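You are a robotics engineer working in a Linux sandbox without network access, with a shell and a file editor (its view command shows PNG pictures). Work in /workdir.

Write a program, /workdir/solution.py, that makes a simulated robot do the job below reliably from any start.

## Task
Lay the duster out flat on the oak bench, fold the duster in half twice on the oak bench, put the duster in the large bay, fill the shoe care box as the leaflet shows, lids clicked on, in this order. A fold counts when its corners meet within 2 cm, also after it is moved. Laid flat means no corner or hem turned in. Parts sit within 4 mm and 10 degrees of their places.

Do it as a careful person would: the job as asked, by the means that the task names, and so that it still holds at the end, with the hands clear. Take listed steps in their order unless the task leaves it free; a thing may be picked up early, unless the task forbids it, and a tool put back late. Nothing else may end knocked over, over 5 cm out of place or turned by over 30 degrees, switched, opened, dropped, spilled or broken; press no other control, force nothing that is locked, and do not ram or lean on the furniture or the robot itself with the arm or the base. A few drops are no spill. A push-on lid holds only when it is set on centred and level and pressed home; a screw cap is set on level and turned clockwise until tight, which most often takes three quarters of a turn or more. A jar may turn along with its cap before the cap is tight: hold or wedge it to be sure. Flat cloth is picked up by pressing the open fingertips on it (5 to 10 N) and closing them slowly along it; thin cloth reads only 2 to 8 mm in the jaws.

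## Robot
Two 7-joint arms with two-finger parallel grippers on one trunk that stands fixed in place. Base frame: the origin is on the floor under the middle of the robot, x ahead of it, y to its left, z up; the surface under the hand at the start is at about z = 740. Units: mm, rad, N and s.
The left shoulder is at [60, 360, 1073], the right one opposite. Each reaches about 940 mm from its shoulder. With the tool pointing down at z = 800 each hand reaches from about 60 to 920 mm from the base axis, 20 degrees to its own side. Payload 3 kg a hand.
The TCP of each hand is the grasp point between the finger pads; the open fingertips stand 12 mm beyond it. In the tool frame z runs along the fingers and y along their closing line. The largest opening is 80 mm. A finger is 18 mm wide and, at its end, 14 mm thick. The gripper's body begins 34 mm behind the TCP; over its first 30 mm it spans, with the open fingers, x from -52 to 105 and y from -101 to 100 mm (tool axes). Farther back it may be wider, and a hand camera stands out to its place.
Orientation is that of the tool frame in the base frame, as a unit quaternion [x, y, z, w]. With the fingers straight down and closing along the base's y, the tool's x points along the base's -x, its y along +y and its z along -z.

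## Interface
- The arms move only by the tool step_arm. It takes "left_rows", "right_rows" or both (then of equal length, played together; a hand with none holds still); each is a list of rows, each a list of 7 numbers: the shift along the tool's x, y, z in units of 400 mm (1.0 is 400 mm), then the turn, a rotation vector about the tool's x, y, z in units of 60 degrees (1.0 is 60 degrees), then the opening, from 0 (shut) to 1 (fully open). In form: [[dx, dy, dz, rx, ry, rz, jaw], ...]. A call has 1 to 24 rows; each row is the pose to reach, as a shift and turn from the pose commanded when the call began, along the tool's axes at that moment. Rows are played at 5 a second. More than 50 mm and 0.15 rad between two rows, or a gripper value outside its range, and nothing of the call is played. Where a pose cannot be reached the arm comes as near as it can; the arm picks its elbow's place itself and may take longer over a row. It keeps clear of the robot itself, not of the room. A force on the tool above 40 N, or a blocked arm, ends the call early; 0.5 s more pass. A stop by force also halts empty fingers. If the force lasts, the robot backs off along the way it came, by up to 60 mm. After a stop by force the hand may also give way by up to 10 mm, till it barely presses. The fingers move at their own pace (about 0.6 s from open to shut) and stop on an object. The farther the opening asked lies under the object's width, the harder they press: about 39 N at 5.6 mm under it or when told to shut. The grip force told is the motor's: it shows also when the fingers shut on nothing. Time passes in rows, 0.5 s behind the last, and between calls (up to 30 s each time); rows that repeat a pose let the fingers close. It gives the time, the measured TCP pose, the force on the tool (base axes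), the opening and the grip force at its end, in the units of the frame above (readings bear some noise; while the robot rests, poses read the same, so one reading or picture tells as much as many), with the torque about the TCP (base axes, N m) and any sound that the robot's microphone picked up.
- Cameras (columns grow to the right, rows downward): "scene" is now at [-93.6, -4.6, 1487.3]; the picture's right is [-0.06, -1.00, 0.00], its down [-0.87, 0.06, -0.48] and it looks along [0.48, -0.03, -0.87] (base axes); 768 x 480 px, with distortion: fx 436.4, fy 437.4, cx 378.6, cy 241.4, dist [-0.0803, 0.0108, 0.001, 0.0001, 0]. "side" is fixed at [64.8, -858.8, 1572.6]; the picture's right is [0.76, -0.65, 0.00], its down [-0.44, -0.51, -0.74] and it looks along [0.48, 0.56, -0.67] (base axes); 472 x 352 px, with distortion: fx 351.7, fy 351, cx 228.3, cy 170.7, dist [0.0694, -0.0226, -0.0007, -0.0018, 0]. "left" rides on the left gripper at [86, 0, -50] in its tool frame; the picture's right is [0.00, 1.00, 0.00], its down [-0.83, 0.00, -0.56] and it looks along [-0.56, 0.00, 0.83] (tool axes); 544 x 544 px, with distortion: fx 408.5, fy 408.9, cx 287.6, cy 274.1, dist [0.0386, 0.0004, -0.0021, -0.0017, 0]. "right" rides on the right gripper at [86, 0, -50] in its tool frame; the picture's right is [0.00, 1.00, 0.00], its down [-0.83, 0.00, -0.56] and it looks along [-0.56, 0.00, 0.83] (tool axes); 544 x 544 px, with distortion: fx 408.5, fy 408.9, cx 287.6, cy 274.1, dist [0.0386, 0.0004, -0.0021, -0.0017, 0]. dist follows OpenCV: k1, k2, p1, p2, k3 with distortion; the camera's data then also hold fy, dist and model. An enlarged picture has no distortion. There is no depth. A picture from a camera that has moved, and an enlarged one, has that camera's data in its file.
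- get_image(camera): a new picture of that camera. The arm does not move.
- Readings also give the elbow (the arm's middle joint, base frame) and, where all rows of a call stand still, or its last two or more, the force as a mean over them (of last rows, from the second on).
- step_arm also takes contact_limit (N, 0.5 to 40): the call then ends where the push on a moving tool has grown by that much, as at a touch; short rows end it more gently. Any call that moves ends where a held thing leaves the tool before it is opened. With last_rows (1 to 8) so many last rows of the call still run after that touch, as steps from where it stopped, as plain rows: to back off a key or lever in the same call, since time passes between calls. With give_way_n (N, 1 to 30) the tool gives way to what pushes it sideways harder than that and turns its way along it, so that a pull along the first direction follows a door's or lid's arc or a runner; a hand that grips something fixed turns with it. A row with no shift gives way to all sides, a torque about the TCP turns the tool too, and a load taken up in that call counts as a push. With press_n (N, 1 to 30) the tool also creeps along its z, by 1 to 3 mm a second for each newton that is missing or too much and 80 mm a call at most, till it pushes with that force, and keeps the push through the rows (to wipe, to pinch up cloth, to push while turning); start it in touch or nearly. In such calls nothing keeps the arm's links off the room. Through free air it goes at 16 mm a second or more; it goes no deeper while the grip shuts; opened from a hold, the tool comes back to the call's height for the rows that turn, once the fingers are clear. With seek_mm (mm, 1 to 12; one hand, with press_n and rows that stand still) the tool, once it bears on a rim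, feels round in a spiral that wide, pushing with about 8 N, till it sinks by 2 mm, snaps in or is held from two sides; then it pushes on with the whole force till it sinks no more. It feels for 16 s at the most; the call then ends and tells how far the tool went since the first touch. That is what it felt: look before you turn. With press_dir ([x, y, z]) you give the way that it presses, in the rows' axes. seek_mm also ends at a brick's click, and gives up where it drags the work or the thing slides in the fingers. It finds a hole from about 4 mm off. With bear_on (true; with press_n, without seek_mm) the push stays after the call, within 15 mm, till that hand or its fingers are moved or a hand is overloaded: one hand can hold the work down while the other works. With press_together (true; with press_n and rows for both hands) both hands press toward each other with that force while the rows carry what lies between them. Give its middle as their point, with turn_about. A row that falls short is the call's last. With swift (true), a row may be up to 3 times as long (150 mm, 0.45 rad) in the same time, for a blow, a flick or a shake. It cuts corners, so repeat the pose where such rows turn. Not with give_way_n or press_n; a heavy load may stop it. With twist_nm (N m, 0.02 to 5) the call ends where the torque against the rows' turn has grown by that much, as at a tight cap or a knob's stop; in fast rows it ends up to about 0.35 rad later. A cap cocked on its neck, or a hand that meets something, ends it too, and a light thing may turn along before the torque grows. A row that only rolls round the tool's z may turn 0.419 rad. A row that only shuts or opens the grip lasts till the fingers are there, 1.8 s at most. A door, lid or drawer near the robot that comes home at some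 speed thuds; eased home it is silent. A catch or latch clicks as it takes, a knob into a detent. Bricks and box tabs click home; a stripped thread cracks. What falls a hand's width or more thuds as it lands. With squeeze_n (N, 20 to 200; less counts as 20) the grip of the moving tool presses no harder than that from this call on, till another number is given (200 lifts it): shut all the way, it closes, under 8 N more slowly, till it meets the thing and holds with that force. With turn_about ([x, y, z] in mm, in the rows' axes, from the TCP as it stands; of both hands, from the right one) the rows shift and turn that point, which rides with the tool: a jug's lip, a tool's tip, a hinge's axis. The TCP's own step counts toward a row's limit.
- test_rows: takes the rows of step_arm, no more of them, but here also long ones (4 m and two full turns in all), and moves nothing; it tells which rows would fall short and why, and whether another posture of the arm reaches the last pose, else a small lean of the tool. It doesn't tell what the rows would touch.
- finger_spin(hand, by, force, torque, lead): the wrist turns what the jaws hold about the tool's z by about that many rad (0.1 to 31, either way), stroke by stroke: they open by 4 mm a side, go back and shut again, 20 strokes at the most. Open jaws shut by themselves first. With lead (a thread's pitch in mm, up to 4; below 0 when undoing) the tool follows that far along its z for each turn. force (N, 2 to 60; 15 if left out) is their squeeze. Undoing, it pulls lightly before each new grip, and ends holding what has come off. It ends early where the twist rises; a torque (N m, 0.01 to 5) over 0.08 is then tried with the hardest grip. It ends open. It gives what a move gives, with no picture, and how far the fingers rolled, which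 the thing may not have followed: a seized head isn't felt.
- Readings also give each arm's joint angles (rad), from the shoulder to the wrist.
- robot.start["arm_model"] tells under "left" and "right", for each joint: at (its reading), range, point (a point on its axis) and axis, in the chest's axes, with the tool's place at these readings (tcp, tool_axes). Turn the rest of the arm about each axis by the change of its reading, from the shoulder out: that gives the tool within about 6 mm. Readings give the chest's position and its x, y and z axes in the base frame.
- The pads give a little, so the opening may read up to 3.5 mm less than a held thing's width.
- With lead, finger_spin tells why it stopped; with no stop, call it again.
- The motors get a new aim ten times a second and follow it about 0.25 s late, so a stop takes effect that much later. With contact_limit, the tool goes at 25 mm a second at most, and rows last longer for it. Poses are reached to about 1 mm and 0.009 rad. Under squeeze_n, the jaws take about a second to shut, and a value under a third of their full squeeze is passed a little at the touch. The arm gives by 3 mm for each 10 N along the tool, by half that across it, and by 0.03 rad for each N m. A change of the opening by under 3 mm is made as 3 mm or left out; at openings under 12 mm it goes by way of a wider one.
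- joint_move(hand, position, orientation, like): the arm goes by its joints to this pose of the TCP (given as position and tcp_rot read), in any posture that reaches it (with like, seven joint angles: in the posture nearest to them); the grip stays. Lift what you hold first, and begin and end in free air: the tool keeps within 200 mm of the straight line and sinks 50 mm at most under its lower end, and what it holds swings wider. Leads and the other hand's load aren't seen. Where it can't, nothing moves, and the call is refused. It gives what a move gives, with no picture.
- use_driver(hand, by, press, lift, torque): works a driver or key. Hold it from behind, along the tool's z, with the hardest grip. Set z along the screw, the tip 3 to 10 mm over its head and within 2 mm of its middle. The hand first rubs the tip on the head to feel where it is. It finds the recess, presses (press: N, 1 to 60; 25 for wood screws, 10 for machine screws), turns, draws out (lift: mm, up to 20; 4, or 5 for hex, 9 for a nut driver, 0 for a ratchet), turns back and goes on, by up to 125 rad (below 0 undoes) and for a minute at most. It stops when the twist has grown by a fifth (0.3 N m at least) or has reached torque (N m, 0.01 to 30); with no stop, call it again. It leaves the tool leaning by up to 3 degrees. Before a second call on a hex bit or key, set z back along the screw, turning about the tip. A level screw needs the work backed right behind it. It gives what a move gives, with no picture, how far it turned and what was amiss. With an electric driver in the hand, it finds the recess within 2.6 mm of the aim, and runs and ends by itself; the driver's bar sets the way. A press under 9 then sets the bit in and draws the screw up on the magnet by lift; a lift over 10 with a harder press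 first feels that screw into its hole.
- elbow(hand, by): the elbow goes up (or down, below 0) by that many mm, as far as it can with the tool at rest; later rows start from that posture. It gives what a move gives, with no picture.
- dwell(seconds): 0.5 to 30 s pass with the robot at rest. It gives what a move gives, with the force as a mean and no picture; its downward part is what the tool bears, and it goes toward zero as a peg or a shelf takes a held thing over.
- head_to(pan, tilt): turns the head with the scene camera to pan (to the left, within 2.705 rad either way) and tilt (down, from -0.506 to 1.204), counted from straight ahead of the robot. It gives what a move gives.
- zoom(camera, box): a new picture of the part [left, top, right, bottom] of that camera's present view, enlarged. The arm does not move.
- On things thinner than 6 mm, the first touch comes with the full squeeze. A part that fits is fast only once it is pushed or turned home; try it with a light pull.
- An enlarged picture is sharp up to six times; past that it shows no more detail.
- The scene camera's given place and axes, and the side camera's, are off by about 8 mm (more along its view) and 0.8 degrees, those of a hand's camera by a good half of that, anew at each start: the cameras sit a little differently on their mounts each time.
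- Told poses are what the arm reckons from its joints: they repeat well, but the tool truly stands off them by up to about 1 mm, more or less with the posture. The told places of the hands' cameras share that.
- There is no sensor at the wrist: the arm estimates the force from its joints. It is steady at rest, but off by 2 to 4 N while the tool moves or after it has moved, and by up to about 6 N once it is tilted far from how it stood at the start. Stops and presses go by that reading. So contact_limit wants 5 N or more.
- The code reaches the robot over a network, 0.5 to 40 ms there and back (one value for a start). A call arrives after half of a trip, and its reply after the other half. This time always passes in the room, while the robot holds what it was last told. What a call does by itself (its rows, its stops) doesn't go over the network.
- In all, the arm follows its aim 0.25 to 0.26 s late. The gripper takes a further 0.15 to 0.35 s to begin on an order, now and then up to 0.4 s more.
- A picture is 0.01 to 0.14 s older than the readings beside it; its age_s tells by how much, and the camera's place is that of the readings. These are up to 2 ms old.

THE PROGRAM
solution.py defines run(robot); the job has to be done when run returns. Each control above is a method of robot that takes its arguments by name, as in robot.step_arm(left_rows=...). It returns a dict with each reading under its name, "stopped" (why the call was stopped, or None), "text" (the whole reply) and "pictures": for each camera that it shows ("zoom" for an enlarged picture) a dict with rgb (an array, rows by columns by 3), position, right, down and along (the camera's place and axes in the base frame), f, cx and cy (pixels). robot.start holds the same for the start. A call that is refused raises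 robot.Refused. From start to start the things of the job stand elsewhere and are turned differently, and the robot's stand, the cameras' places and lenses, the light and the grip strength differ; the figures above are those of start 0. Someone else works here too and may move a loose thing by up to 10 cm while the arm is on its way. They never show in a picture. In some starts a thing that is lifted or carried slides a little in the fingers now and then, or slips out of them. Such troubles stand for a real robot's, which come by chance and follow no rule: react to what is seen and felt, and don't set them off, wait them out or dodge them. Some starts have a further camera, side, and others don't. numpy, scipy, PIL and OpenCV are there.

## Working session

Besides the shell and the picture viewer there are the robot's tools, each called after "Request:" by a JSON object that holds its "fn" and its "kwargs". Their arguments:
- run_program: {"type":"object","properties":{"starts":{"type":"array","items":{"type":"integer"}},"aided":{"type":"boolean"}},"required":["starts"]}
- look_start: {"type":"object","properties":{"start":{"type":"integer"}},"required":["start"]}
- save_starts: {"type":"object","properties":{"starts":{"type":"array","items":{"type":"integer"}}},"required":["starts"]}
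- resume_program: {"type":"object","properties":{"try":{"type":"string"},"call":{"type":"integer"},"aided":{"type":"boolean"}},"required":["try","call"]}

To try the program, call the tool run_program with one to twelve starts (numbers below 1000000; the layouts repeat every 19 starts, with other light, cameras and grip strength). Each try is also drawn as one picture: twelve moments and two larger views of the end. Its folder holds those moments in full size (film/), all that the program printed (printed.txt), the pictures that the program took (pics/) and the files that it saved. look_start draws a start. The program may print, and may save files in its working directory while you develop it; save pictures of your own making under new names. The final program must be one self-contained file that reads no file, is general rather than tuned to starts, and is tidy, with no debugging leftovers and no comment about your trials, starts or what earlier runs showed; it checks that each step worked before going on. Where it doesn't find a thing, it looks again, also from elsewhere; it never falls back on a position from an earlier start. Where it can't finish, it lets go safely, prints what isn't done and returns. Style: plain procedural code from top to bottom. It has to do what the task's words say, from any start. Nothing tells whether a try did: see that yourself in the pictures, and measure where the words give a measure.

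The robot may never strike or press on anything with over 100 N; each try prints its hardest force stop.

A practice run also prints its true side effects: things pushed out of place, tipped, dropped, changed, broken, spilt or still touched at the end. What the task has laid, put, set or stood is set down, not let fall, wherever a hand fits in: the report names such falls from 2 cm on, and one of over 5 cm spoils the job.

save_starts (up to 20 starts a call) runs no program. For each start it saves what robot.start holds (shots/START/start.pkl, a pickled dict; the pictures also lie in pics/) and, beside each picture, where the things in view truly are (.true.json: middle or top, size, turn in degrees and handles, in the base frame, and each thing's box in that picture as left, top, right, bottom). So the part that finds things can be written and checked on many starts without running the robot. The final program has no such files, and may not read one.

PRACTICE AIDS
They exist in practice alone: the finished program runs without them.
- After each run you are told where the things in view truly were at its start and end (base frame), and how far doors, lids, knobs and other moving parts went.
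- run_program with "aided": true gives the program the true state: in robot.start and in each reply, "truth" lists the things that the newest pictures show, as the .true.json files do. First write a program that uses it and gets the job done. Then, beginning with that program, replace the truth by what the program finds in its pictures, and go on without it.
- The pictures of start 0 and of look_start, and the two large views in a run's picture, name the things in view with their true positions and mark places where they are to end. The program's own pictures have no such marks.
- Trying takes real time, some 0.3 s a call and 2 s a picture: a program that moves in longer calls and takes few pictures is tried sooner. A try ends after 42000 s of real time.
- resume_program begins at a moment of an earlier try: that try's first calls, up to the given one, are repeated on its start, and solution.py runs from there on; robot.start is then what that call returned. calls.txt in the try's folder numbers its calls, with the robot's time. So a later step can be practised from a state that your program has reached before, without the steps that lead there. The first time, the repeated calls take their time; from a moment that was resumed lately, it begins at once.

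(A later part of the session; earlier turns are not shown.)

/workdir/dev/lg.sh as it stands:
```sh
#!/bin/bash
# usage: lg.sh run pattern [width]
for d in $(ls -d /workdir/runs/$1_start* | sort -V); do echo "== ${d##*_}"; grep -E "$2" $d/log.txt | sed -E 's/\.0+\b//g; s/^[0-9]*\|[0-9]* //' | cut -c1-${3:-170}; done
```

Request:
{"fn": "run_program", "kwargs": {"starts": [133,134,135,136,137,138,139,140,142,144,145,148], "aided": true}}

```text
start 133: the program ran to its end; ended at 183 s after 114 calls; force stops 0; side effects: none; picture: runs/049_start133/film.png
truly, at the start (base frame, mm): duster middle [439.0, -38.0, 758.0], its own corners [[504.0, -127.0, 757.0], [449.0, -74.0, 741.0], [364.0, -21.0, 741.0], [402.0, -136.0, 746.0]], 27% lying open; oak bench top [645.0, -62.0, 740.0], turned -90.0 degrees; large bay top [488.0, -406.0, 748.0], turned -96.0 degrees; shoe care box middle [550.0, -413.0, 758.0], turned -96.0 degrees; polish tin middle [471.0, 247.0, 755.0], turned -94.0 degrees; polish tin middle [482.0, 397.0, 755.0], turned -94.0 degrees; polish tin middle [476.0, 322.0, 755.0], turned -94.0 degrees; polish dauber middle [692.0, 326.0, 790.0], turned -94.0 degrees; polish dauber middle [697.0, 386.0, 790.0], turned -94.0 degrees; shining brush middle [631.0, 270.0, 763.0], turned -94.0 degrees; polish lid middle [561.0, 315.0, 750.0], turned -94.0 degrees; polish lid middle [556.0, 241.0, 750.0], turned -94.0 degrees; polish lid middle [567.0, 390.0, 750.0], turned -94.0 degrees; shoe care leaflet middle [775.0, -62.0, 873.0], turned -90.0 degrees; polish tray middle [576.0, 314.0, 756.0], turned -94.0 degrees
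truly, at the end (base frame, mm): duster middle [490.0, -409.0, 752.0], its own corners [[566.0, -348.0, 758.0], [564.0, -348.0, 749.0], [564.0, -345.0, 750.0], [563.0, -346.0, 752.0]], 26% lying open; oak bench top [645.0, -62.0, 740.0], turned -90.0 degrees; large bay top [488.0, -406.0, 748.0], turned -96.0 degrees; shoe care box middle [550.0, -413.0, 758.0], turned -96.0 degrees; polish tin middle [471.0, 247.0, 755.0], turned -94.0 degrees; polish tin middle [482.0, 397.0, 755.0], turned -94.0 degrees; polish tin middle [476.0, 322.0, 755.0], turned -94.0 degrees; polish dauber middle [692.0, 326.0, 790.0], turned -94.0 degrees; polish dauber middle [697.0, 386.0, 790.0], turned -94.0 degrees; shining brush middle [631.0, 270.0, 763.0], turned -94.0 degrees; polish lid middle [561.0, 315.0, 750.0], turned -94.0 degrees; polish lid middle [556.0, 241.0, 750.0], turned -94.0 degrees; polish lid middle [567.0, 390.0, 750.0], turned -94.0 degrees; polish tray middle [576.0, 314.0, 756.0], turned -94.0 degrees; yellow t-shirt middle [742.0, 549.0, 772.0], its own corners (two of the hem, then the upper outer ends) [[821.0, 553.0, 741.0], [749.0, 545.0, 741.0], [693.0, 647.0, 741.0], [797.0, 472.0, 741.0]], the middle of its top edge [658.0, 571.0, 745.0], 20% lying open

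start 134: the program ran to its end; ended at 175 s after 113 calls; force stops 0; side effects: none; picture: runs/049_start134/film.png
truly, at the start (base frame, mm): duster middle [539.0, -138.0, 758.0], its own corners [[604.0, -227.0, 757.0], [549.0, -174.0, 741.0], [464.0, -121.0, 741.0], [502.0, -236.0, 746.0]], 27% lying open; oak bench top [745.0, -162.0, 740.0], turned -90.0 degrees; large bay top [546.0, -499.0, 748.0], turned -82.0 degrees; shoe care box middle [608.0, -490.0, 758.0], turned -82.0 degrees; polish tin middle [563.0, 116.0, 755.0], turned -91.0 degrees; polish tin middle [564.0, 266.0, 755.0], turned -91.0 degrees; polish tin middle [564.0, 191.0, 755.0], turned -91.0 degrees; polish dauber middle [779.0, 209.0, 790.0], turned -91.0 degrees; polish dauber middle [779.0, 269.0, 790.0], turned -91.0 degrees; shining brush middle [721.0, 149.0, 763.0], turned -91.0 degrees; polish lid middle [649.0, 190.0, 750.0], turned -91.0 degrees; polish lid middle [648.0, 115.0, 750.0], turned -91.0 degrees; polish lid middle [649.0, 265.0, 750.0], turned -91.0 degrees; polish tray middle [664.0, 190.0, 756.0], turned -91.0 degrees
truly, at the end (base frame, mm): duster middle [546.0, -501.0, 752.0], its own corners [[600.0, -425.0, 770.0], [600.0, -423.0, 749.0], [604.0, -418.0, 750.0], [594.0, -420.0, 753.0]], 26% lying open; oak bench top [745.0, -162.0, 740.0], turned -90.0 degrees; large bay top [546.0, -499.0, 748.0], turned -82.0 degrees; shoe care box middle [608.0, -490.0, 758.0], turned -82.0 degrees; polish tin middle [563.0, 116.0, 755.0], turned -91.0 degrees; polish tin middle [564.0, 266.0, 755.0], turned -91.0 degrees; polish tin middle [564.0, 191.0, 755.0], turned -91.0 degrees; polish dauber middle [779.0, 209.0, 790.0], turned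 -91.0 degrees; polish dauber middle [779.0, 269.0, 790.0], turned -91.0 degrees; shining brush middle [721.0, 149.0, 763.0], turned -91.0 degrees; polish lid middle [649.0, 190.0, 750.0], turned -91.0 degrees; polish lid middle [648.0, 115.0, 750.0], turned -91.0 degrees; polish lid middle [649.0, 265.0, 750.0], turned -91.0 degrees; polish tray middle [664.0, 190.0, 756.0], turned -91.0 degrees

start 135: the program ran to its end; ended at 181 s after 113 calls; force stops 0; side effects: none; picture: runs/049_start135/film.png
truly, at the start (base frame, mm): duster middle [539.0, 62.0, 758.0], its own corners [[604.0, -27.0, 757.0], [549.0, 26.0, 741.0], [464.0, 79.0, 741.0], [502.0, -36.0, 746.0]], 27% lying open; oak bench top [745.0, 38.0, 740.0], turned -90.0 degrees; large bay top [617.0, -260.0, 748.0], turned -98.0 degrees; shoe care box middle [679.0, -268.0, 758.0], turned -98.0 degrees; polish tin middle [560.0, 293.0, 755.0], turned -90.0 degrees; polish tin middle [560.0, 443.0, 755.0], turned -90.0 degrees; polish tin middle [560.0, 368.0, 755.0], turned -90.0 degrees; polish dauber middle [775.0, 388.0, 790.0], turned -90.0 degrees; polish dauber middle [775.0, 448.0, 790.0], turned -90.0 degrees; shining brush middle [718.0, 328.0, 763.0], turned -90.0 degrees; polish lid middle [645.0, 368.0, 750.0], turned -90.0 degrees; polish lid middle [645.0, 293.0, 750.0], turned -90.0 degrees; polish lid middle [645.0, 443.0, 750.0], turned -90.0 degrees; polish tray middle [660.0, 368.0, 756.0], turned -90.0 degrees; shoe care leaflet middle [875.0, 38.0, 873.0], turned -90.0 degrees
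truly, at the end (base frame, mm): duster middle [610.0, -267.0, 757.0], its own corners [[624.0, -213.0, 756.0], [677.0, -206.0, 781.0], [667.0, -202.0, 790.0], [665.0, -195.0, 773.0]], 22% lying open; oak bench top [745.0, 38.0, 740.0], turned -90.0 degrees; large bay top [563.0, -277.0, 748.0], turned -97.0 degrees; shoe care box middle [625.0, -285.0, 758.0], turned -97.0 degrees; polish tin middle [560.0, 293.0, 755.0], turned -90.0 degrees; polish tin middle [560.0, 443.0, 755.0], turned -90.0 degrees; polish tin middle [560.0, 368.0, 755.0], turned -90.0 degrees; polish dauber middle [775.0, 388.0, 790.0], turned -90.0 degrees; polish dauber middle [775.0, 448.0, 790.0], turned -90.0 degrees; shining brush middle [718.0, 328.0, 763.0], turned -90.0 degrees; polish lid middle [645.0, 368.0, 750.0], turned -90.0 degrees; polish lid middle [645.0, 293.0, 750.0], turned -90.0 degrees; polish lid middle [645.0, 443.0, 750.0], turned -90.0 degrees; polish tray middle [660.0, 368.0, 756.0], turned -90.0 degrees

start 136: the program ran to its end; ended at 170 s after 111 calls; force stops 0; side effects: none; picture: runs/049_start136/film.png
truly, at the start (base frame, mm): duster middle [539.0, -38.0, 758.0], its own corners [[604.0, -127.0, 757.0], [549.0, -74.0, 741.0], [464.0, -21.0, 741.0], [502.0, -136.0, 746.0]], 27% lying open; oak bench top [745.0, -62.0, 740.0], turned -90.0 degrees; large bay top [568.0, -354.0, 748.0], turned -105.0 degrees; shoe care box middle [629.0, -370.0, 758.0], turned -105.0 degrees; polish tin middle [574.0, 218.0, 755.0], turned -91.0 degrees; polish tin middle [576.0, 368.0, 755.0], turned -91.0 degrees; polish tin middle [575.0, 293.0, 755.0], turned -91.0 degrees; polish dauber middle [790.0, 310.0, 790.0], turned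 -91.0 degrees; polish dauber middle [791.0, 370.0, 790.0], turned -91.0 degrees; shining brush middle [733.0, 251.0, 763.0], turned -91.0 degrees; polish lid middle [660.0, 292.0, 750.0], turned -91.0 degrees; polish lid middle [659.0, 217.0, 750.0], turned -91.0 degrees; polish lid middle [661.0, 367.0, 750.0], turned -91.0 degrees; polish tray middle [675.0, 292.0, 756.0], turned -91.0 degrees
truly, at the end (base frame, mm): duster middle [566.0, -347.0, 752.0], its own corners [[655.0, -312.0, 760.0], [646.0, -302.0, 749.0], [647.0, -293.0, 749.0], [629.0, -268.0, 768.0]], 29% lying open; oak bench top [745.0, -62.0, 740.0], turned -90.0 degrees; large bay top [568.0, -354.0, 748.0], turned -105.0 degrees; shoe care box middle [629.0, -370.0, 758.0], turned -105.0 degrees; polish tin middle [574.0, 218.0, 755.0], turned -91.0 degrees; polish tin middle [576.0, 368.0, 755.0], turned -91.0 degrees; polish tin middle [575.0, 293.0, 755.0], turned -91.0 degrees; polish dauber middle [790.0, 310.0, 790.0], turned -91.0 degrees; polish dauber middle [791.0, 370.0, 790.0], turned -91.0 degrees; shining brush middle [733.0, 251.0, 763.0], turned -91.0 degrees; polish lid middle [660.0, 292.0, 750.0], turned -91.0 degrees; polish lid middle [659.0, 217.0, 750.0], turned -91.0 degrees; polish lid middle [661.0, 367.0, 750.0], turned -91.0 degrees; polish tray middle [675.0, 292.0, 756.0], turned -91.0 degrees

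start 137: the program ran to its end; ended at 137 s after 91 calls; force stops 0; side effects: none; picture: runs/049_start137/film.png
truly, at the start (base frame, mm): duster middle [489.0, 12.0, 758.0], its own corners [[554.0, -77.0, 757.0], [499.0, -24.0, 741.0], [414.0, 29.0, 741.0], [452.0, -86.0, 746.0]], 27% lying open; oak bench top [695.0, -12.0, 740.0], turned -90.0 degrees; large bay top [537.0, -342.0, 748.0], turned -97.0 degrees; shoe care box middle [599.0, -350.0, 758.0], turned -97.0 degrees; polish tin middle [510.0, 244.0, 755.0], turned -90.0 degrees; polish tin middle [510.0, 394.0, 755.0], turned -90.0 degrees; polish tin middle [510.0, 319.0, 755.0], turned -90.0 degrees; polish dauber middle [725.0, 339.0, 790.0], turned -90.0 degrees; polish dauber middle [725.0, 399.0, 790.0], turned -90.0 degrees; shining brush middle [668.0, 279.0, 763.0], turned -90.0 degrees; polish lid middle [595.0, 319.0, 750.0], turned -90.0 degrees; polish lid middle [595.0, 244.0, 750.0], turned -90.0 degrees; polish lid middle [595.0, 394.0, 750.0], turned -90.0 degrees; polish tray middle [610.0, 319.0, 756.0], turned -90.0 degrees; shoe care leaflet middle [825.0, -12.0, 873.0], turned -90.0 degrees
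truly, at the end (base frame, mm): duster middle [518.0, 36.0, 746.0], its own corners [[585.0, -49.0, 747.0], [581.0, -53.0, 741.0], [609.0, 16.0, 741.0], [538.0, 6.0, 754.0]], 31% lying open; oak bench top [695.0, -12.0, 740.0], turned -90.0 degrees; large bay top [537.0, -342.0, 748.0], turned -97.0 degrees; shoe care box middle [599.0, -350.0, 758.0], turned -97.0 degrees; polish tin middle [510.0, 244.0, 755.0], turned -90.0 degrees; polish tin middle [510.0, 394.0, 755.0], turned -90.0 degrees; polish tin middle [510.0, 319.0, 755.0], turned -90.0 degrees; polish dauber middle [725.0, 339.0, 790.0], turned -90.0 degrees; polish dauber middle [725.0, 399.0, 790.0], turned -90.0 degrees; shining brush middle [668.0, 279.0, 763.0], turned -90.0 degrees; polish lid middle [595.0, 319.0, 750.0], turned -90.0 degrees; polish lid middle [595.0, 244.0, 750.0], turned -90.0 degrees; polish lid middle [595.0, 394.0, 750.0], turned -90.0 degrees; polish tray middle [610.0, 319.0, 756.0], turned -90.0 degrees

start 138: the program ran to its end; ended at 165 s after 111 calls; force stops 0; side effects: none; picture: runs/049_start138/film.png
truly, at the start (base frame, mm): duster middle [489.0, 62.0, 758.0], its own corners [[554.0, -27.0, 757.0], [499.0, 26.0, 741.0], [414.0, 79.0, 741.0], [452.0, -36.0, 746.0]], 27% lying open; oak bench top [695.0, 38.0, 740.0], turned -90.0 degrees; large bay top [540.0, -303.0, 748.0], turned -97.0 degrees; shoe care box middle [602.0, -311.0, 758.0], turned -97.0 degrees; polish tin middle [507.0, 316.0, 755.0], turned -95.0 degrees; polish tin middle [520.0, 466.0, 755.0], turned -95.0 degrees; polish tin middle [513.0, 391.0, 755.0], turned -95.0 degrees; polish dauber middle [729.0, 392.0, 790.0], turned -95.0 degrees;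 polish dauber middle [734.0, 452.0, 790.0], turned -95.0 degrees; shining brush middle [667.0, 338.0, 763.0], turned -95.0 degrees; polish lid middle [598.0, 384.0, 750.0], turned -95.0 degrees; polish lid middle [591.0, 309.0, 750.0], turned -95.0 degrees; polish lid middle [605.0, 458.0, 750.0], turned -95.0 degrees; polish tray middle [613.0, 382.0, 756.0], turned -95.0 degrees; shoe care leaflet middle [825.0, 38.0, 873.0], turned -90.0 degrees
truly, at the end (base frame, mm): duster middle [541.0, -307.0, 752.0], its own corners [[616.0, -246.0, 766.0], [615.0, -245.0, 749.0], [616.0, -243.0, 750.0], [613.0, -243.0, 752.0]], 26% lying open; oak bench top [695.0, 38.0, 740.0], turned -90.0 degrees; large bay top [540.0, -303.0, 748.0], turned -97.0 degrees; shoe care box middle [602.0, -311.0, 758.0], turned -97.0 degrees; polish tin middle [507.0, 316.0, 755.0], turned -95.0 degrees; polish tin middle [520.0, 466.0, 755.0], turned -95.0 degrees; polish tin middle [513.0, 391.0, 755.0], turned -95.0 degrees; polish dauber middle [729.0, 392.0, 790.0], turned -95.0 degrees; polish dauber middle [734.0, 452.0, 790.0], turned -95.0 degrees; shining brush middle [667.0, 338.0, 763.0], turned -95.0 degrees; polish lid middle [598.0, 384.0, 750.0], turned -95.0 degrees; polish lid middle [591.0, 309.0, 750.0], turned -95.0 degrees; polish lid middle [605.0, 458.0, 750.0], turned -95.0 degrees; polish tray middle [613.0, 382.0, 756.0], turned -95.0 degrees

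start 139: the program ran to its end; ended at 173 s after 112 calls; force stops 0; side effects: none; picture: runs/049_start139/film.png
truly, at the start (base frame, mm): duster middle [439.0, 12.0, 758.0], its own corners [[504.0, -77.0, 757.0], [449.0, -24.0, 741.0], [364.0, 29.0, 741.0], [402.0, -86.0, 746.0]], 27% lying open; oak bench top [645.0, -12.0, 740.0], turned -90.0 degrees; large bay top [481.0, -314.0, 748.0], turned -121.0 degrees; shoe care box middle [535.0, -346.0, 758.0], turned -121.0 degrees; polish tin middle [474.0, 269.0, 755.0], turned -90.0 degrees; polish tin middle [473.0, 419.0, 755.0], turned -90.0 degrees; polish tin middle [473.0, 344.0, 755.0], turned -90.0 degrees; polish dauber middle [688.0, 366.0, 790.0], turned -90.0 degrees; polish dauber middle [688.0, 426.0, 790.0], turned -90.0 degrees; shining brush middle [632.0, 305.0, 763.0], turned -90.0 degrees; polish lid middle [558.0, 344.0, 750.0], turned -90.0 degrees; polish lid middle [559.0, 269.0, 750.0], turned -90.0 degrees; polish lid middle [558.0, 419.0, 750.0], turned -90.0 degrees; polish tray middle [573.0, 345.0, 756.0], turned -90.0 degrees; shoe care leaflet middle [775.0, -12.0, 873.0], turned -90.0 degrees; yellow t-shirt middle [742.0, 599.0, 772.0], its own corners (two of the hem, then the upper outer ends) [[821.0, 603.0, 741.0], [749.0, 595.0, 741.0], [693.0, 698.0, 741.0], [796.0, 522.0, 741.0]], the middle of its top edge [658.0, 622.0, 745.0], 20% lying open
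truly, at the end (base frame, mm): duster middle [480.0, -321.0, 752.0], its own corners [[575.0, -298.0, 754.0], [575.0, -299.0, 749.0], [577.0, -293.0, 749.0], [564.0, -282.0, 750.0]], 26% lying open; oak bench top [645.0, -12.0, 740.0], turned -90.0 degrees; large bay top [481.0, -314.0, 748.0], turned -121.0 degrees; shoe care box middle [535.0, -346.0, 758.0], turned -121.0 degrees; polish tin middle [474.0, 269.0, 755.0], turned -90.0 degrees; polish tin middle [473.0, 419.0, 755.0], turned -90.0 degrees; polish tin middle [473.0, 344.0, 755.0], turned -90.0 degrees; polish dauber middle [688.0, 366.0, 790.0], turned -90.0 degrees; polish dauber middle [688.0, 426.0, 790.0], turned -90.0 degrees; shining brush middle [632.0, 305.0, 763.0], turned -90.0 degrees; polish lid middle [558.0, 344.0, 750.0], turned -90.0 degrees; polish lid middle [559.0, 269.0, 750.0], turned -90.0 degrees; polish lid middle [558.0, 419.0, 750.0], turned -90.0 degrees; polish tray middle [573.0, 345.0, 756.0], turned -90.0 degrees; yellow t-shirt middle [742.0, 599.0, 772.0], its own corners (two of the hem, then the upper outer ends) [[821.0, 603.0, 741.0], [749.0, 595.0, 741.0], [693.0, 698.0, 741.0], [796.0, 522.0, 741.0]], the middle of its top edge [658.0, 622.0, 745.0], 20% lying open

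start 140: the program ran to its end; ended at 181 s after 121 calls; force stops 0; side effects: none; picture: runs/049_start140/film.png
truly, at the start (base frame, mm): duster middle [439.0, -38.0, 758.0], its own corners [[504.0, -127.0, 757.0], [449.0, -74.0, 741.0], [364.0, -21.0, 741.0], [402.0, -136.0, 746.0]], 27% lying open; oak bench top [645.0, -62.0, 740.0], turned -90.0 degrees; large bay top [466.0, -317.0, 748.0], turned -117.0 degrees; shoe care box middle [522.0, -345.0, 758.0], turned -117.0 degrees; polish tin middle [493.0, 231.0, 755.0], turned -91.0 degrees; polish tin middle [494.0, 381.0, 755.0], turned -91.0 degrees; polish tin middle [493.0, 306.0, 755.0], turned -91.0 degrees; polish dauber middle [709.0, 324.0, 790.0], turned -91.0 degrees; polish dauber middle [709.0, 384.0, 790.0], turned -91.0 degrees; shining brush middle [651.0, 264.0, 763.0], turned -91.0 degrees; polish lid middle [578.0, 305.0, 750.0], turned -91.0 degrees; polish lid middle [578.0, 230.0, 750.0], turned -91.0 degrees; polish lid middle [579.0, 380.0, 750.0], turned -91.0 degrees; polish tray middle [593.0, 305.0, 756.0], turned -91.0 degrees; shoe care leaflet middle [781.0, -58.0, 873.0], turned -90.0 degrees
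truly, at the end (base frame, mm): duster middle [552.0, -137.0, 744.0], its own corners [[653.0, -111.0, 744.0], [638.0, -125.0, 741.0], [642.0, -117.0, 741.0], [624.0, -119.0, 745.0]], 28% lying open; oak bench top [645.0, -62.0, 740.0], turned -90.0 degrees; large bay top [466.0, -317.0, 748.0], turned -117.0 degrees; shoe care box middle [522.0, -345.0, 758.0], turned -117.0 degrees; polish tin middle [493.0, 231.0, 755.0], turned -91.0 degrees; polish tin middle [494.0, 381.0, 755.0], turned -91.0 degrees; polish tin middle [493.0, 306.0, 755.0], turned -91.0 degrees; polish dauber middle [709.0, 324.0, 790.0], turned -91.0 degrees; polish dauber middle [709.0, 384.0, 790.0], turned -91.0 degrees; shining brush middle [651.0, 264.0, 763.0], turned -91.0 degrees; polish lid middle [578.0, 305.0, 750.0], turned -91.0 degrees; polish lid middle [578.0, 230.0, 750.0], turned -91.0 degrees; polish lid middle [579.0, 380.0, 750.0], turned -91.0 degrees; shoe care leaflet middle [781.0, -58.0, 873.0], turned -90.0 degrees; polish tray middle [593.0, 305.0, 756.0], turned -91.0 degrees; yellow t-shirt middle [742.0, 549.0, 772.0], its own corners (two of the hem, then the upper outer ends) [[821.0, 553.0, 741.0], [749.0, 545.0, 741.0], [693.0, 648.0, 741.0], [796.0, 472.0, 741.0]], the middle of its top edge [658.0, 572.0, 745.0], 20% lying open

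start 142: the program ran to its end; ended at 174 s after 112 calls; force stops 0; side effects: none; picture: runs/049_start142/film.png
truly, at the start (base frame, mm): duster middle [489.0, 62.0, 758.0], its own corners [[554.0, -27.0, 757.0], [499.0, 26.0, 741.0], [414.0, 79.0, 741.0], [452.0, -36.0, 746.0]], 27% lying open; oak bench top [695.0, 38.0, 740.0], turned -90.0 degrees; large bay top [555.0, -264.0, 748.0], turned -121.0 degrees; shoe care box middle [609.0, -296.0, 758.0], turned -121.0 degrees; polish tin middle [538.0, 334.0, 755.0], turned -93.0 degrees; polish tin middle [546.0, 484.0, 755.0], turned -93.0 degrees; polish tin middle [542.0, 409.0, 755.0], turned -93.0 degrees; polish dauber middle [758.0, 418.0, 790.0], turned -93.0 degrees; polish dauber middle [761.0, 478.0, 790.0], turned -93.0 degrees; shining brush middle [698.0, 361.0, 763.0], turned -93.0 degrees; polish lid middle [627.0, 405.0, 750.0], turned -93.0 degrees; polish lid middle [623.0, 330.0, 750.0], turned -93.0 degrees; polish lid middle [631.0, 480.0, 750.0], turned -93.0 degrees; polish tray middle [642.0, 404.0, 756.0], turned -93.0 degrees; shoe care leaflet middle [835.0, 43.0, 873.0], turned -90.0 degrees
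truly, at the end (base frame, mm): duster middle [553.0, -271.0, 752.0], its own corners [[648.0, -247.0, 764.0], [642.0, -245.0, 749.0], [645.0, -241.0, 749.0], [643.0, -239.0, 751.0]], 26% lying open; oak bench top [695.0, 38.0, 740.0], turned -90.0 degrees; large bay top [555.0, -264.0, 748.0], turned -121.0 degrees; shoe care box middle [609.0, -296.0, 758.0], turned -121.0 degrees; polish tin middle [538.0, 334.0, 755.0], turned -93.0 degrees; polish tin middle [546.0, 484.0, 755.0], turned -93.0 degrees; polish tin middle [542.0, 409.0, 755.0], turned -93.0 degrees; polish dauber middle [758.0, 418.0, 790.0], turned -93.0 degrees; polish dauber middle [761.0, 478.0, 790.0], turned -93.0 degrees; shining brush middle [698.0, 361.0, 763.0], turned -93.0 degrees; polish lid middle [627.0, 405.0, 750.0], turned -93.0 degrees; polish lid middle [623.0, 330.0, 750.0], turned -93.0 degrees; polish lid middle [631.0, 480.0, 750.0], turned -93.0 degrees; polish tray middle [642.0, 404.0, 756.0], turned -93.0 degrees

start 144: the program ran to its end; ended at 195 s after 127 calls; force stops 0; side effects: none; picture: runs/049_start144/film.png
truly, at the start (base frame, mm): duster middle [439.0, -88.0, 758.0], its own corners [[504.0, -177.0, 757.0], [449.0, -124.0, 741.0], [364.0, -71.0, 741.0], [402.0, -186.0, 746.0]], 27% lying open; oak bench top [645.0, -112.0, 740.0], turned -90.0 degrees; large bay top [478.0, -354.0, 748.0], turned -117.0 degrees; shoe care box middle [534.0, -382.0, 758.0], turned -117.0 degrees; polish tin middle [478.0, 170.0, 755.0], turned -87.0 degrees; polish tin middle [470.0, 319.0, 755.0], turned -87.0 degrees; polish tin middle [474.0, 245.0, 755.0], turned -87.0 degrees; polish dauber middle [688.0, 276.0, 790.0], turned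 -87.0 degrees; polish dauber middle [685.0, 336.0, 790.0], turned -87.0 degrees; shining brush middle [634.0, 213.0, 763.0], turned -87.0 degrees; polish lid middle [559.0, 249.0, 750.0], turned -87.0 degrees; polish lid middle [563.0, 174.0, 750.0], turned -87.0 degrees; polish lid middle [555.0, 324.0, 750.0], turned -87.0 degrees; polish tray middle [574.0, 250.0, 756.0], turned -87.0 degrees; shoe care leaflet middle [775.0, -112.0, 873.0], turned -90.0 degrees; yellow t-shirt middle [742.0, 499.0, 772.0], its own corners (two of the hem, then the upper outer ends) [[821.0, 503.0, 741.0], [749.0, 495.0, 741.0], [693.0, 598.0, 741.0], [797.0, 422.0, 741.0]], the middle of its top edge [658.0, 522.0, 745.0], 20% lying open
truly, at the end (base frame, mm): duster middle [480.0, -357.0, 752.0], its own corners [[575.0, -324.0, 759.0], [570.0, -328.0, 749.0], [573.0, -325.0, 750.0], [570.0, -323.0, 752.0]], 26% lying open; oak bench top [645.0, -112.0, 740.0], turned -90.0 degrees; large bay top [478.0, -354.0, 748.0], turned -117.0 degrees; shoe care box middle [534.0, -382.0, 758.0], turned -117.0 degrees; polish tin middle [478.0, 170.0, 755.0], turned -87.0 degrees; polish tin middle [470.0, 319.0, 755.0], turned -87.0 degrees; polish tin middle [474.0, 245.0, 755.0], turned -87.0 degrees; polish dauber middle [688.0, 276.0, 790.0], turned -87.0 degrees; polish dauber middle [685.0, 336.0, 790.0], turned -87.0 degrees; shining brush middle [634.0, 213.0, 763.0], turned -87.0 degrees; polish lid middle [559.0, 249.0, 750.0], turned -87.0 degrees; polish lid middle [563.0, 174.0, 750.0], turned -87.0 degrees; polish lid middle [555.0, 324.0, 750.0], turned -87.0 degrees; polish tray middle [574.0, 250.0, 756.0], turned -87.0 degrees; yellow t-shirt middle [742.0, 499.0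, 772.0], its own corners (two of the hem, then the upper outer ends) [[821.0, 503.0, 741.0], [749.0, 495.0, 741.0], [693.0, 598.0, 741.0], [797.0, 422.0, 741.0]], the middle of its top edge [658.0, 522.0, 745.0], 20% lying open; shoe care leaflet middle [775.0, -112.0, 873.0], turned -90.0 degrees

start 145: the program ran to its end; ended at 169 s after 111 calls; force stops 0; side effects: none; picture: runs/049_start145/film.png
truly, at the start (base frame, mm): duster middle [439.0, -138.0, 758.0], its own corners [[504.0, -227.0, 757.0], [449.0, -174.0, 741.0], [364.0, -121.0, 741.0], [402.0, -236.0, 746.0]], 27% lying open; oak bench top [645.0, -162.0, 740.0], turned -90.0 degrees; large bay top [458.0, -450.0, 748.0], turned -115.0 degrees; shoe care box middle [515.0, -475.0, 758.0], turned -115.0 degrees; polish tin middle [458.0, 122.0, 755.0], turned -94.0 degrees; polish tin middle [469.0, 272.0, 755.0], turned -94.0 degrees; polish tin middle [464.0, 197.0, 755.0], turned -94.0 degrees; polish dauber middle [680.0, 201.0, 790.0], turned -94.0 degrees; polish dauber middle [684.0, 261.0, 790.0], turned -94.0 degrees; shining brush middle [618.0, 145.0, 763.0], turned -94.0 degrees; polish lid middle [549.0, 190.0, 750.0], turned -94.0 degrees; polish lid middle [543.0, 116.0, 750.0], turned -94.0 degrees; polish lid middle [554.0, 265.0, 750.0], turned -94.0 degrees; polish tray middle [563.0, 189.0, 756.0], turned -94.0 degrees
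truly, at the end (base frame, mm): duster middle [460.0, -451.0, 752.0], its own corners [[534.0, -417.0, 782.0], [547.0, -414.0, 749.0], [549.0, -408.0, 749.0], [544.0, -411.0, 752.0]], 27% lying open; oak bench top [645.0, -162.0, 740.0], turned -90.0 degrees; large bay top [458.0, -450.0, 748.0], turned -115.0 degrees; shoe care box middle [515.0, -475.0, 758.0], turned -115.0 degrees; polish tin middle [458.0, 122.0, 755.0], turned -94.0 degrees; polish tin middle [469.0, 272.0, 755.0], turned -94.0 degrees; polish tin middle [464.0, 197.0, 755.0], turned -94.0 degrees; polish dauber middle [680.0, 201.0, 790.0], turned -94.0 degrees; polish dauber middle [684.0, 261.0, 790.0], turned -94.0 degrees; shining brush middle [618.0, 145.0, 763.0], turned -94.0 degrees; polish lid middle [549.0, 190.0, 750.0], turned -94.0 degrees; polish lid middle [543.0, 116.0, 750.0], turned -94.0 degrees; polish lid middle [554.0, 265.0, 750.0], turned -94.0 degrees; yellow t-shirt middle [742.0, 449.0, 772.0], its own corners (two of the hem, then the upper outer ends) [[821.0, 453.0, 741.0], [749.0, 445.0, 741.0], [693.0, 548.0, 741.0], [797.0, 372.0, 741.0]], the middle of its top edge [658.0, 472.0, 745.0], 20% lying open; polish tray middle [563.0, 189.0, 756.0], turned -94.0 degrees; shoe care leaflet middle [788.0, -174.0, 873.0], turned -92.0 degrees

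start 148: the program ran to its end; ended at 186 s after 118 calls; force stops 0; side effects: none; picture: runs/049_start148/film.png
truly, at the start (base frame, mm): duster middle [589.0, 12.0, 758.0], its own corners [[654.0, -77.0, 757.0], [599.0, -23.0, 741.0], [514.0, 29.0, 741.0], [552.0, -86.0, 746.0]], 27% lying open; oak bench top [795.0, -12.0, 740.0], turned -90.0 degrees; large bay top [605.0, -251.0, 748.0], turned -112.0 degrees; shoe care box middle [664.0, -274.0, 758.0], turned -112.0 degrees; polish tin middle [608.0, 295.0, 755.0], turned -98.0 degrees; polish tin middle [629.0, 443.0, 755.0], turned -98.0 degrees; polish tin middle [619.0, 369.0, 755.0], turned -98.0 degrees; polish dauber middle [835.0, 359.0, 790.0], turned -98.0 degrees; polish dauber middle [843.0, 418.0, 790.0], turned -98.0 degrees; shining brush middle [770.0, 307.0, 763.0], turned -98.0 degrees; polish lid middle [703.0, 357.0, 750.0], turned -98.0 degrees; polish lid middle [692.0, 283.0, 750.0], turned -98.0 degrees; polish lid middle [713.0, 431.0, 750.0], turned -98.0 degrees; polish tray middle [718.0, 355.0, 756.0], turned -98.0 degrees; shoe care leaflet middle [936.0, -15.0, 873.0], turned -90.0 degrees
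truly, at the end (base frame, mm): duster middle [601.0, -249.0, 752.0], its own corners [[703.0, -225.0, 754.0], [697.0, -219.0, 749.0], [685.0, -202.0, 750.0], [660.0, -210.0, 753.0]], 29% lying open; oak bench top [795.0, -12.0, 740.0], turned -90.0 degrees; large bay top [605.0, -251.0, 748.0], turned -112.0 degrees; shoe care box middle [664.0, -274.0, 758.0], turned -112.0 degrees; polish tin middle [608.0, 295.0, 755.0], turned -98.0 degrees; polish tin middle [629.0, 443.0, 755.0], turned -98.0 degrees; polish tin middle [619.0, 369.0, 755.0], turned -98.0 degrees; polish dauber middle [835.0, 359.0, 790.0], turned -98.0 degrees; polish dauber middle [843.0, 418.0, 790.0], turned -98.0 degrees; shining brush middle [770.0, 307.0, 763.0], turned -98.0 degrees; polish lid middle [703.0, 357.0, 750.0], turned -98.0 degrees; polish lid middle [692.0, 283.0, 750.0], turned -98.0 degrees; polish lid middle [713.0, 431.0, 750.0], turned -98.0 degrees; polish tray middle [718.0, 355.0, 756.0], turned -98.0 degrees
```

```bash
cd /workdir; dev/lg.sh 049 'VARIANT|FOLD1|SPREAD|STUCK|pinched|landed2|hang|nofree|Error|width|OPEN' 135 | cut -c1-150
```

```text
== start133
edge 246 [682,-73,740] [551,5,740] VARIANT 0
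pinched [[left,[494.1,-118.2,755.5],1.8]]
pinched [[right,[438.9,-124.4,753.7],2.4]]
sheet [[298,296,292,297],stray,7.2,yaw,0.05,[426,4,742]] OPEN 1 [[575,148,741],[285,149,741],[282,-145,749],[575,-134,741]]
pinched [[left,[557.6,135.6,753.6],2.4],[right,[297.9,137,753.8],2.4]]
sheet [[299,149,299,149],stray,11.1,yaw,2.1,[424,-55,744]] FOLD1 [0,-1,16][3,8,10][[575,-120,741],[281,-135,745]]
width 145.1
pinched [[right,[544.8,-102,755.7],6.3],[left,[540.1,-0.70,754.9],4.5]]
pinched2 right [c0[7,-22,8],c3[3,-15,1]]
hang 3.5 4.2
landed2 right [c0[6,-22,18],c1[14,-24,1],c2[24,-21,3],c3[1,-15,11]]
sheet [[152,147,153,149],stray,8.5,yaw,1.2,[465,8,748]] SPREAD 27[[-7,-7,10],[-26,-7,0],[-16,-4,1]] c3 [549,-57,741]
sheet [[160,151,148,164],stray,11.2,yaw,85.9,[511,-180,748]] SPREAD 26[[-7,-6,10],[-26,-6,0],[-16,-3,1]] c3 [586,-110,741]
pinched [[right,[506.8,-251.2,759.7],4.2]]
sheet None SPREAD 9[[-2,-3,6],[-2,-1,-3],[1,-1,-2]] c3 [563,-346,752]
== start134
edge 346 [786,-205,740] [651,-108,740] VARIANT 1
pinched [[left,[596.1,-217.7,756.7],1.8]]
pinched [[right,[565.6,-227.1,753.2],2.4]]
sheet [[298,295,296,297],stray,5.4,yaw,2,[526,-109,742]] OPEN 0.99 [[669,40,743],[379,31,741],[385,-263,748],[678,-243,741]]
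pinched [[right,[653.1,23.6,753.3],2.2],[left,[392.4,19.5,753.9],2.4]]
sheet [[297,147,298,151],stray,15,yaw,3.4,[526,-167,744]] FOLD1 [-5,-8,12][7,7,11][[679,-226,741],[386,-250,745]]
width 136.4
pinched [[right,[646.2,-199.2,755.9],4.2],[left,[651.4,-118.7,756.3],2.8]]
pinched2 right [c0[2,-28,31],c3[9,-17,2]]
hang 2.8 3.2
landed2 right [c0[-3,-28,40],c1[19,-30,1],c2[30,-33,1],c3[7,-17,10]]
sheet [[152,147,141,151],stray,11.3,yaw,3.5,[569,-113,748]] SPREAD 24[[-5,-13,20],[-14,-15,-1],[-3,-19,-1]] c3 [644,-164,742]
sheet [[157,148,148,160],stray,9.3,yaw,98.3,[515,-281,748]] SPREAD 25[[-5,-13,20],[-13,-15,-1],[-3,-19,-1]] c3 [562,-200,742]
pinched [[right,[526.2,-344.9,760],3.6]]
sheet [[155,151,153,155],stray,7.5,yaw,100.4,[542,-506,754]] SPREAD 22[[-6,-5,17],[-4,-5,-4],[0,-10,-3]] c3 [594,-420,753]
== start135
edge 350 [782,44,740] [655,40,740] VARIANT 2
pinched [[left,[594.5,-20.5,756.2],1.7]]
pinched [[right,[516.4,-27.2,754.1],2.9]]
sheet [[295,291,289,295],stray,5.3,yaw,-3.8,[549,51,742]] OPEN 0.99 [[706,187,741],[418,207,741],[393,-87,747],[683,-98,741]]
pinched [[left,[690.7,170.1,754.3],3.1],[right,[428.8,196.8,754.1],2.4]]
sheet [[292,150,296,141],stray,10.6,yaw,-4.8,[545,-11,744]] FOLD1 [-10,-17,16][2,4,13][[688,-79,741],[395,-68,743]]
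width 144.8
pinched [[right,[658.9,-64.5,755],3.7],[left,[666.2,22,756.7],4.2]]
pinched2 right [c0[-10,-30,31],c3[0,-10,1]]
hang 4.1 3.6
landed2 right [c0[-8,-31,40],c1[16,-37,1],c2[33,-28,1],c3[1,-10,10]]
sheet [[149,150,145,146],stray,5.4,yaw,1.8,[576,41,748]] SPREAD 43[[-14,-29,14],[-28,-33,0],[-12,-25,0]] c3 [662,4,741]
sheet [[156,140,141,168],stray,12.9,yaw,86.4,[640,-40,748]] SPREAD 42[[-14,-26,14],[-29,-31,0],[-13,-24,0]] c3 [695,39,741]
pinched [[right,[636.7,-104,760],2.7]]
sheet None SPREAD 59[[-21,40,-17],[-10,-13,8],[-7,-2,17]] c3 [665,-195,773]
== start136
edge 350 [780,-74,740] [655,-8.9,740] VARIANT 3
pinched [[left,[595.6,-120.7,756],1.7]]
pinched [[right,[567.7,-120.3,753.9],2.3]]
sheet [[292,296,293,297],stray,5.8,yaw,4.4,[523,-30,742]] OPEN 0.99 [[660,131,741],[368,103,741],[387,-189,749],[677,-160,741]]
pinched [[right,[646.2,109.5,754],2.9],[left,[382.1,92,753.6],2.3]]
sheet [[292,149,296,141],stray,10.7,yaw,5.4,[530,-91,744]] FOLD1 [2,-16,10][5,2,13][[681,-130,741],[390,-171,744]]
width 141.7
pinched [[right,[651.1,-126.4,755.5],3.8],[left,[641.8,-25.8,755],4.1]]
pinched2 right [c0[3,-12,32],c3[0,-3,2]]
hang 3.8 3.5
landed2 right [c0[2,-14,38],c1[18,-21,1],c2[30,-17,2],c3[1,-3,10]]
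sheet [[147,148,161,148],stray,6.9,yaw,0.33,[558,20,748]] SPREAD 25[[7,-21,11],[-7,-22,-2],[4,-20,-2]] c3 [622,-27,743]
sheet [[148,153,152,162],stray,4,yaw,72.3,[614,-141,748]] SPREAD 26[[10,-21,11],[-7,-20,-2],[3,-19,-2]] c3 [683,-98,743]
pinched [[right,[595.7,-204.8,759.3],2]]
sheet None SPREAD 52[[-34,-38,-8],[-27,-27,-19],[-18,-25,-19]] c3 [629,-268,768]
== start137
edge 298 [730,-12,740] [603,20,740] VARIANT 4
pinched [[left,[543.6,-68.2,757.1],1.8]]
pinched [[right,[506,-71.6,753.6],2.6]]
sheet [[297,293,290,296],stray,6.5,yaw,0.05,[482,18,742]] OPEN 0.99 [[632,158,741],[341,162,741],[337,-133,747],[625,-125,741]]
pinched [[left,[612.6,144.1,754.1],2.3],[right,[353.6,152.5,753.7],2.4]]
sheet [[294,154,299,142],stray,6.1,yaw,-3.7,[480,-53,744]] FOLD1 [-7,-25,0][1,1,13][[625,-117,741],[334,-113,742]]
width 150.5
pinched [[right,[595.3,-105.4,756.2],10.4],[left,[603,-20.4,756.8],5.1]]
pinched2 right [c0[7,-34,19],c3[2,-9,2]]
hang 5 10.2
landed2 right [c0[6,-34,27],c1[21,-32,2],c2[50,38,1],c3[-19,20,12]]
sheet [[144,176,153,164],stray,12.9,yaw,0.37,[519,32,748]] OPEN 0.31 [[585,-49,747],[581,-53,741],[609,16,741],[538,6,754]]
STUCK the second fold is not even
== start138
edge 298 [730,47,740] [603,40,740] VARIANT 5
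pinched [[left,[543.8,-17.5,755.6],1.8]]
pinched [[right,[495.1,-19.3,753.9],2.4]]
sheet [[297,294,289,295],stray,5.9,yaw,0.26,[482,39,742]] OPEN 0.98 [[634,182,741],[340,184,741],[337,-111,748],[627,-103,741]]
pinched [[left,[613.8,166.6,753.5],2.9],[right,[353.8,175,753.8],2.4]]
sheet [[298,147,297,148],stray,9.8,yaw,-0.56,[477,-22,744]] FOLD1 [2,1,18][1,7,12][[622,-94,741],[330,-95,744]]
width 137.4
pinched [[right,[596.5,-66.1,754.7],4.6],[left,[595.3,20.5,756.5],4.2]]
pinched2 right [c0[3,-18,32],c3[10,-21,2]]
hang 4.2 4.5
landed2 right [c0[-2,-19,39],c1[14,-36,1],c2[25,-30,1],c3[11,-21,11]]
sheet [[145,147,140,149],stray,7.8,yaw,1.9,[519,46,748]] SPREAD 19[[-3,-7,16],[-13,-11,0],[-3,-5,0]] c3 [598,-14,741]
sheet [[147,155,145,161],stray,7.2,yaw,83.4,[566,-81,748]] SPREAD 20[[-3,-6,16],[-14,-11,0],[-2,-5,0]] c3 [638,-16,741]
pinched [[right,[559.8,-147.1,760.4],3.7]]
sheet None SPREAD 17[[-3,-3,14],[-2,-2,-3],[0,-3,-2]] c3 [613,-243,752]
== start139
edge 250 [682,-14,740] [555,40,740] VARIANT 6
pinched [[left,[495.2,-69,756],1.8]]
pinched [[right,[437,-74.3,754],2.4]]
sheet [[294,296,290,298],stray,5.4,yaw,0.41,[433,37,742]] OPEN 0.99 [[580,183,741],[290,181,741],[287,-112,747],[578,-101,741]]
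pinched [[left,[564.5,167.6,754.1],2.4],[right,[303.8,169.5,754],2.4]]
sheet [[296,147,296,147],stray,11.6,yaw,0.07,[427,-29,744]] FOLD1 [0,-11,14][1,6,12][[575,-85,741],[282,-101,744]]
width 138.1
pinched [[right,[545.1,-73.9,755.6],6.9],[left,[545.4,28.2,755.2],3.6]]
pinched2 right [c0[2,-21,2],c3[2,-4,1]]
hang 3.6 6
landed2 right [c0[-2,-20,11],c1[16,-26,1],c2[28,-21,3],c3[1,-2,8]]
sheet [[150,149,149,150],stray,7.1,yaw,3.5,[463,57,748]] SPREAD 37[[-11,-20,10],[-28,-25,0],[-15,-20,0]] c3 [548,13,741]
sheet [[152,149,147,158],stray,10.7,yaw,67.9,[568,-113,748]] SPREAD 37[[-11,-21,10],[-28,-24,0],[-15,-20,1]] c3 [647,-58,741]
pinched [[right,[543,-176.3,759.7],3.9]]
sheet None SPREAD 20[[-11,-16,4],[-12,-17,-1],[-5,-16,-1]] c3 [564,-282,750]
== start140
edge 246 [688,-67,740] [551,10,740] VARIANT 7
pinched [[left,[494.5,-115,756.4],1.7]]
pinched [[right,[469.5,-119.3,753.7],2.4]]
sheet [[298,298,293,298],stray,5.5,yaw,1.3,[424,6,742]] OPEN 1 [[570,152,743],[278,146,741],[281,-148,747],[574,-133,741]]
pinched [[left,[552,140.6,754.1],2.4],[right,[293.6,134.2,753.8],2.4]]
sheet [[300,146,297,151],stray,13.3,yaw,2.2,[420,-55,744]] FOLD1 [-4,-5,18][0,8,12][[573,-114,741],[278,-135,744]]
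width 134.3
pinched [[right,[541.4,-86.3,756.3],4.8],[left,[537.8,-1.1,756.1],4.1]]
pinched2 right [c0[12,-30,23],c3[8,-22,2]]
hang 3.7 4.4
landed2 right [c0[6,-36,24],c1[18,-32,1],c2[28,-31,1],c3[6,-22,8]]
sheet [[151,153,159,150],stray,8.6,yaw,2.4,[460,19,748]] SPREAD 30[[22,-21,-1],[3,-15,-4],[11,-14,-4]] c3 [518,-34,745]
sheet [[146,163,161,162],stray,13.5,yaw,57.7,[558,-118,748]] SPREAD 31[[24,-21,0],[3,-15,-4],[11,-14,-4]] c3 [634,-104,745]
pinched [[right,[525.3,-177.9,760.2],0]]
pinched [[right,[525.4,-177,758.9],0]]
pinched [[right,[525.9,-176.1,758],0]]
STUCK the folded duster could not be picked up
== start142
edge 298 [744,53,740] [603,40,740] VARIANT 8
pinched [[left,[544.9,-15.6,756],1.9]]
pinched [[right,[520.7,-20.2,753.8],2.4]]
sheet [[295,299,292,297],stray,6.5,yaw,1.7,[476,39,742]] OPEN 0.99 [[622,188,744],[331,180,741],[334,-113,748],[627,-97,741]]
pinched [[left,[606.4,173.2,753.5],2.6],[right,[345,168.5,753.7],2.6]]
sheet [[298,149,295,150],stray,14.7,yaw,3,[474,-21,744]] FOLD1 [0,-1,17][2,8,11][[624,-84,741],[331,-102,744]]
width 140.5
pinched [[right,[595.7,-59.8,755.4],3.7],[left,[590.9,25.8,756.2],7.7]]
pinched2 right [c0[1,-18,28],c3[1,-17,3]]
hang 4.2 3.6
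landed2 right [c0[-2,-18,38],c1[12,-29,1],c2[24,-25,4],c3[2,-17,13]]
sheet [[134,153,157,149],stray,8.9,yaw,-0.84,[512,45,748]] SPREAD 22[[-7,-15,14],[-17,-9,0],[-5,-5,0]] c3 [585,-16,741]
sheet [[139,160,159,163],stray,15,yaw,68.9,[627,-60,748]] SPREAD 22[[-4,-12,14],[-20,-9,0],[-9,-5,0]] c3 [711,-13,741]
pinched [[right,[605.7,-123.5,761.8],4.9]]
sheet None SPREAD 16[[-6,-8,13],[-6,-1,-2],[-1,-3,-2]] c3 [643,-239,751]
== start144
edge 248 [684,-134,740] [553,-53.2,740] VARIANT 9
pinched [[left,[510,-173,756.1],0]]
pinched [[left,[488.6,-174.3,756.4],1.8]]
pinched [[right,[441,-178.7,754],2.4]]
sheet [[297,298,293,296],stray,5.9,yaw,-0.22,[431,-52,742]] OPEN 0.99 [[580,92,741],[290,93,741],[284,-201,747],[577,-193,741]]
pinched [[right,[562.2,78.3,754],2.4],[left,[301.4,80.4,753.7],2.4]]
sheet [[299,149,298,149],stray,11.9,yaw,1.1,[429,-112,744]] FOLD1 [0,0,18][5,7,11][[578,-179,741],[283,-189,744]]
width 141.5
pinched [[right,[548.4,-159.5,756],6],[left,[547.6,-58.3,755],10.8]]
pinched2 right [c0[8,-26,11],c3[0,-14,4]]
hang 10.5 3.6
landed2 right [c0[8,-26,20],c1[0,-18,1],c2[20,-30,7],c3[0,-14,13]]
sheet [[149,147,145,151],stray,4.4,yaw,0.26,[466,-59,748]] SPREAD 34[[2,-6,10],[-29,5,0],[-8,-7,1]] c3 [541,-126,741]
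sheet [[149,151,145,161],stray,5.2,yaw,51,[543,-152,748]] SPREAD 35[[4,-5,7],[-29,5,0],[-7,-7,2]] c3 [641,-139,741]
sheet [[147,152,145,161],stray,6.9,yaw,66.5,[567,-150,748]] SPREAD 35[[4,-5,7],[-29,6,0],[-7,-6,1]] c3 [658,-112,741]
pinched [[right,[542.3,-212.1,759.5],4.2]]
sheet None SPREAD 12[[1,-5,7],[-5,-2,-3],[-1,-4,-2]] c3 [570,-323,752]
== start145
edge 246 [688,-206,740] [551,-117.8,740] VARIANT 10
pinched [[left,[492.2,-219.1,756.5],2]]
pinched [[right,[441.3,-225.2,754.5],2.4]]
sheet [[298,295,292,295],stray,5,yaw,0.72,[430,-119,742]] OPEN 0.99 [[581,28,741],[289,25,741],[287,-269,746],[578,-259,741]]
pinched [[right,[566,14.2,754.1],2.4],[left,[299.1,12.1,754],2.4]]
sheet [[296,148,300,151],stray,11.5,yaw,1.5,[431,-179,744]] FOLD1 [1,-1,18][2,7,12][[581,-241,741],[289,-258,743]]
width 138
pinched [[right,[552.8,-212.8,756.5],4.8],[left,[548.6,-128.8,756.1],10.4]]
pinched2 right [c0[10,-10,21],c3[6,-28,3]]
hang 10 4.8
landed2 right [c0[9,-11,27],c1[11,-36,1],c2[26,-31,1],c3[6,-29,9]]
sheet [[141,148,147,151],stray,10.1,yaw,-1.3,[460,-125,748]] SPREAD 32[[-5,9,21],[-11,-11,-3],[5,-6,-3]] c3 [531,-188,744]
sheet [[147,159,146,161],stray,11.5,yaw,65.2,[551,-245,748]] SPREAD 33[[-6,9,22],[-10,-11,-3],[4,-7,-3]] c3 [637,-206,744]
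pinched [[right,[523.9,-305.2,759.6],4]]
sheet None SPREAD 37[[-10,7,30],[-1,-4,-3],[5,-3,-3]] c3 [544,-411,752]
== start148
edge 398 [844,-18,740] [683,34.5,740] VARIANT 11
pinched [[left,[644.1,-68.7,756.3],1.8]]
pinched [[right,[614.8,-72.6,753.7],2.4]]
sheet [[296,287,287,299],stray,11.2,yaw,2.4,[565,33,742]] OPEN 0.98 [[697,170,758],[419,175,741],[424,-120,747],[714,-96,741]]
pinched [[left,[691.7,162.7,754.4],6.3],[right,[431.6,164.8,753.7],2.4]]
sheet [[292,152,297,143],stray,15.5,yaw,-2.9,[563,-44,744]] FOLD1 [-5,-20,5][7,11,12][[707,-105,741],[416,-103,745]]
width 148.9
pinched [[right,[676.6,-94.5,754.6],4.9],[left,[683.3,-8.1,757.2],4.2]]
pinched2 right [c0[12,-21,30],c3[0,-4,2]]
hang 4.2 4.5
landed2 right [c0[10,-24,40],c1[10,-33,1],c2[25,-15,1],c3[1,-4,11]]
sheet [[143,158,139,154],stray,12.4,yaw,-0.17,[598,28,748]] SPREAD 41[[9,-40,1],[0,-39,-3],[16,-18,-3]] c3 [661,-8,744]
sheet [[150,148,139,157],stray,6.3,yaw,57.5,[670,-50,748]] SPREAD 41[[9,-40,1],[-1,-39,-3],[15,-19,-3]] c3 [734,-17,744]
sheet [[151,148,140,158],stray,5,yaw,68.9,[683,-45,748]] SPREAD 42[[10,-41,1],[-1,-40,-3],[17,-18,-3]] c3 [739,-2,744]
pinched [[right,[662.3,-105.5,762.4],3.5]]
sheet None SPREAD 46[[2,-46,1],[5,-38,-4],[16,-20,-3]] c3 [660,-210,753]
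```

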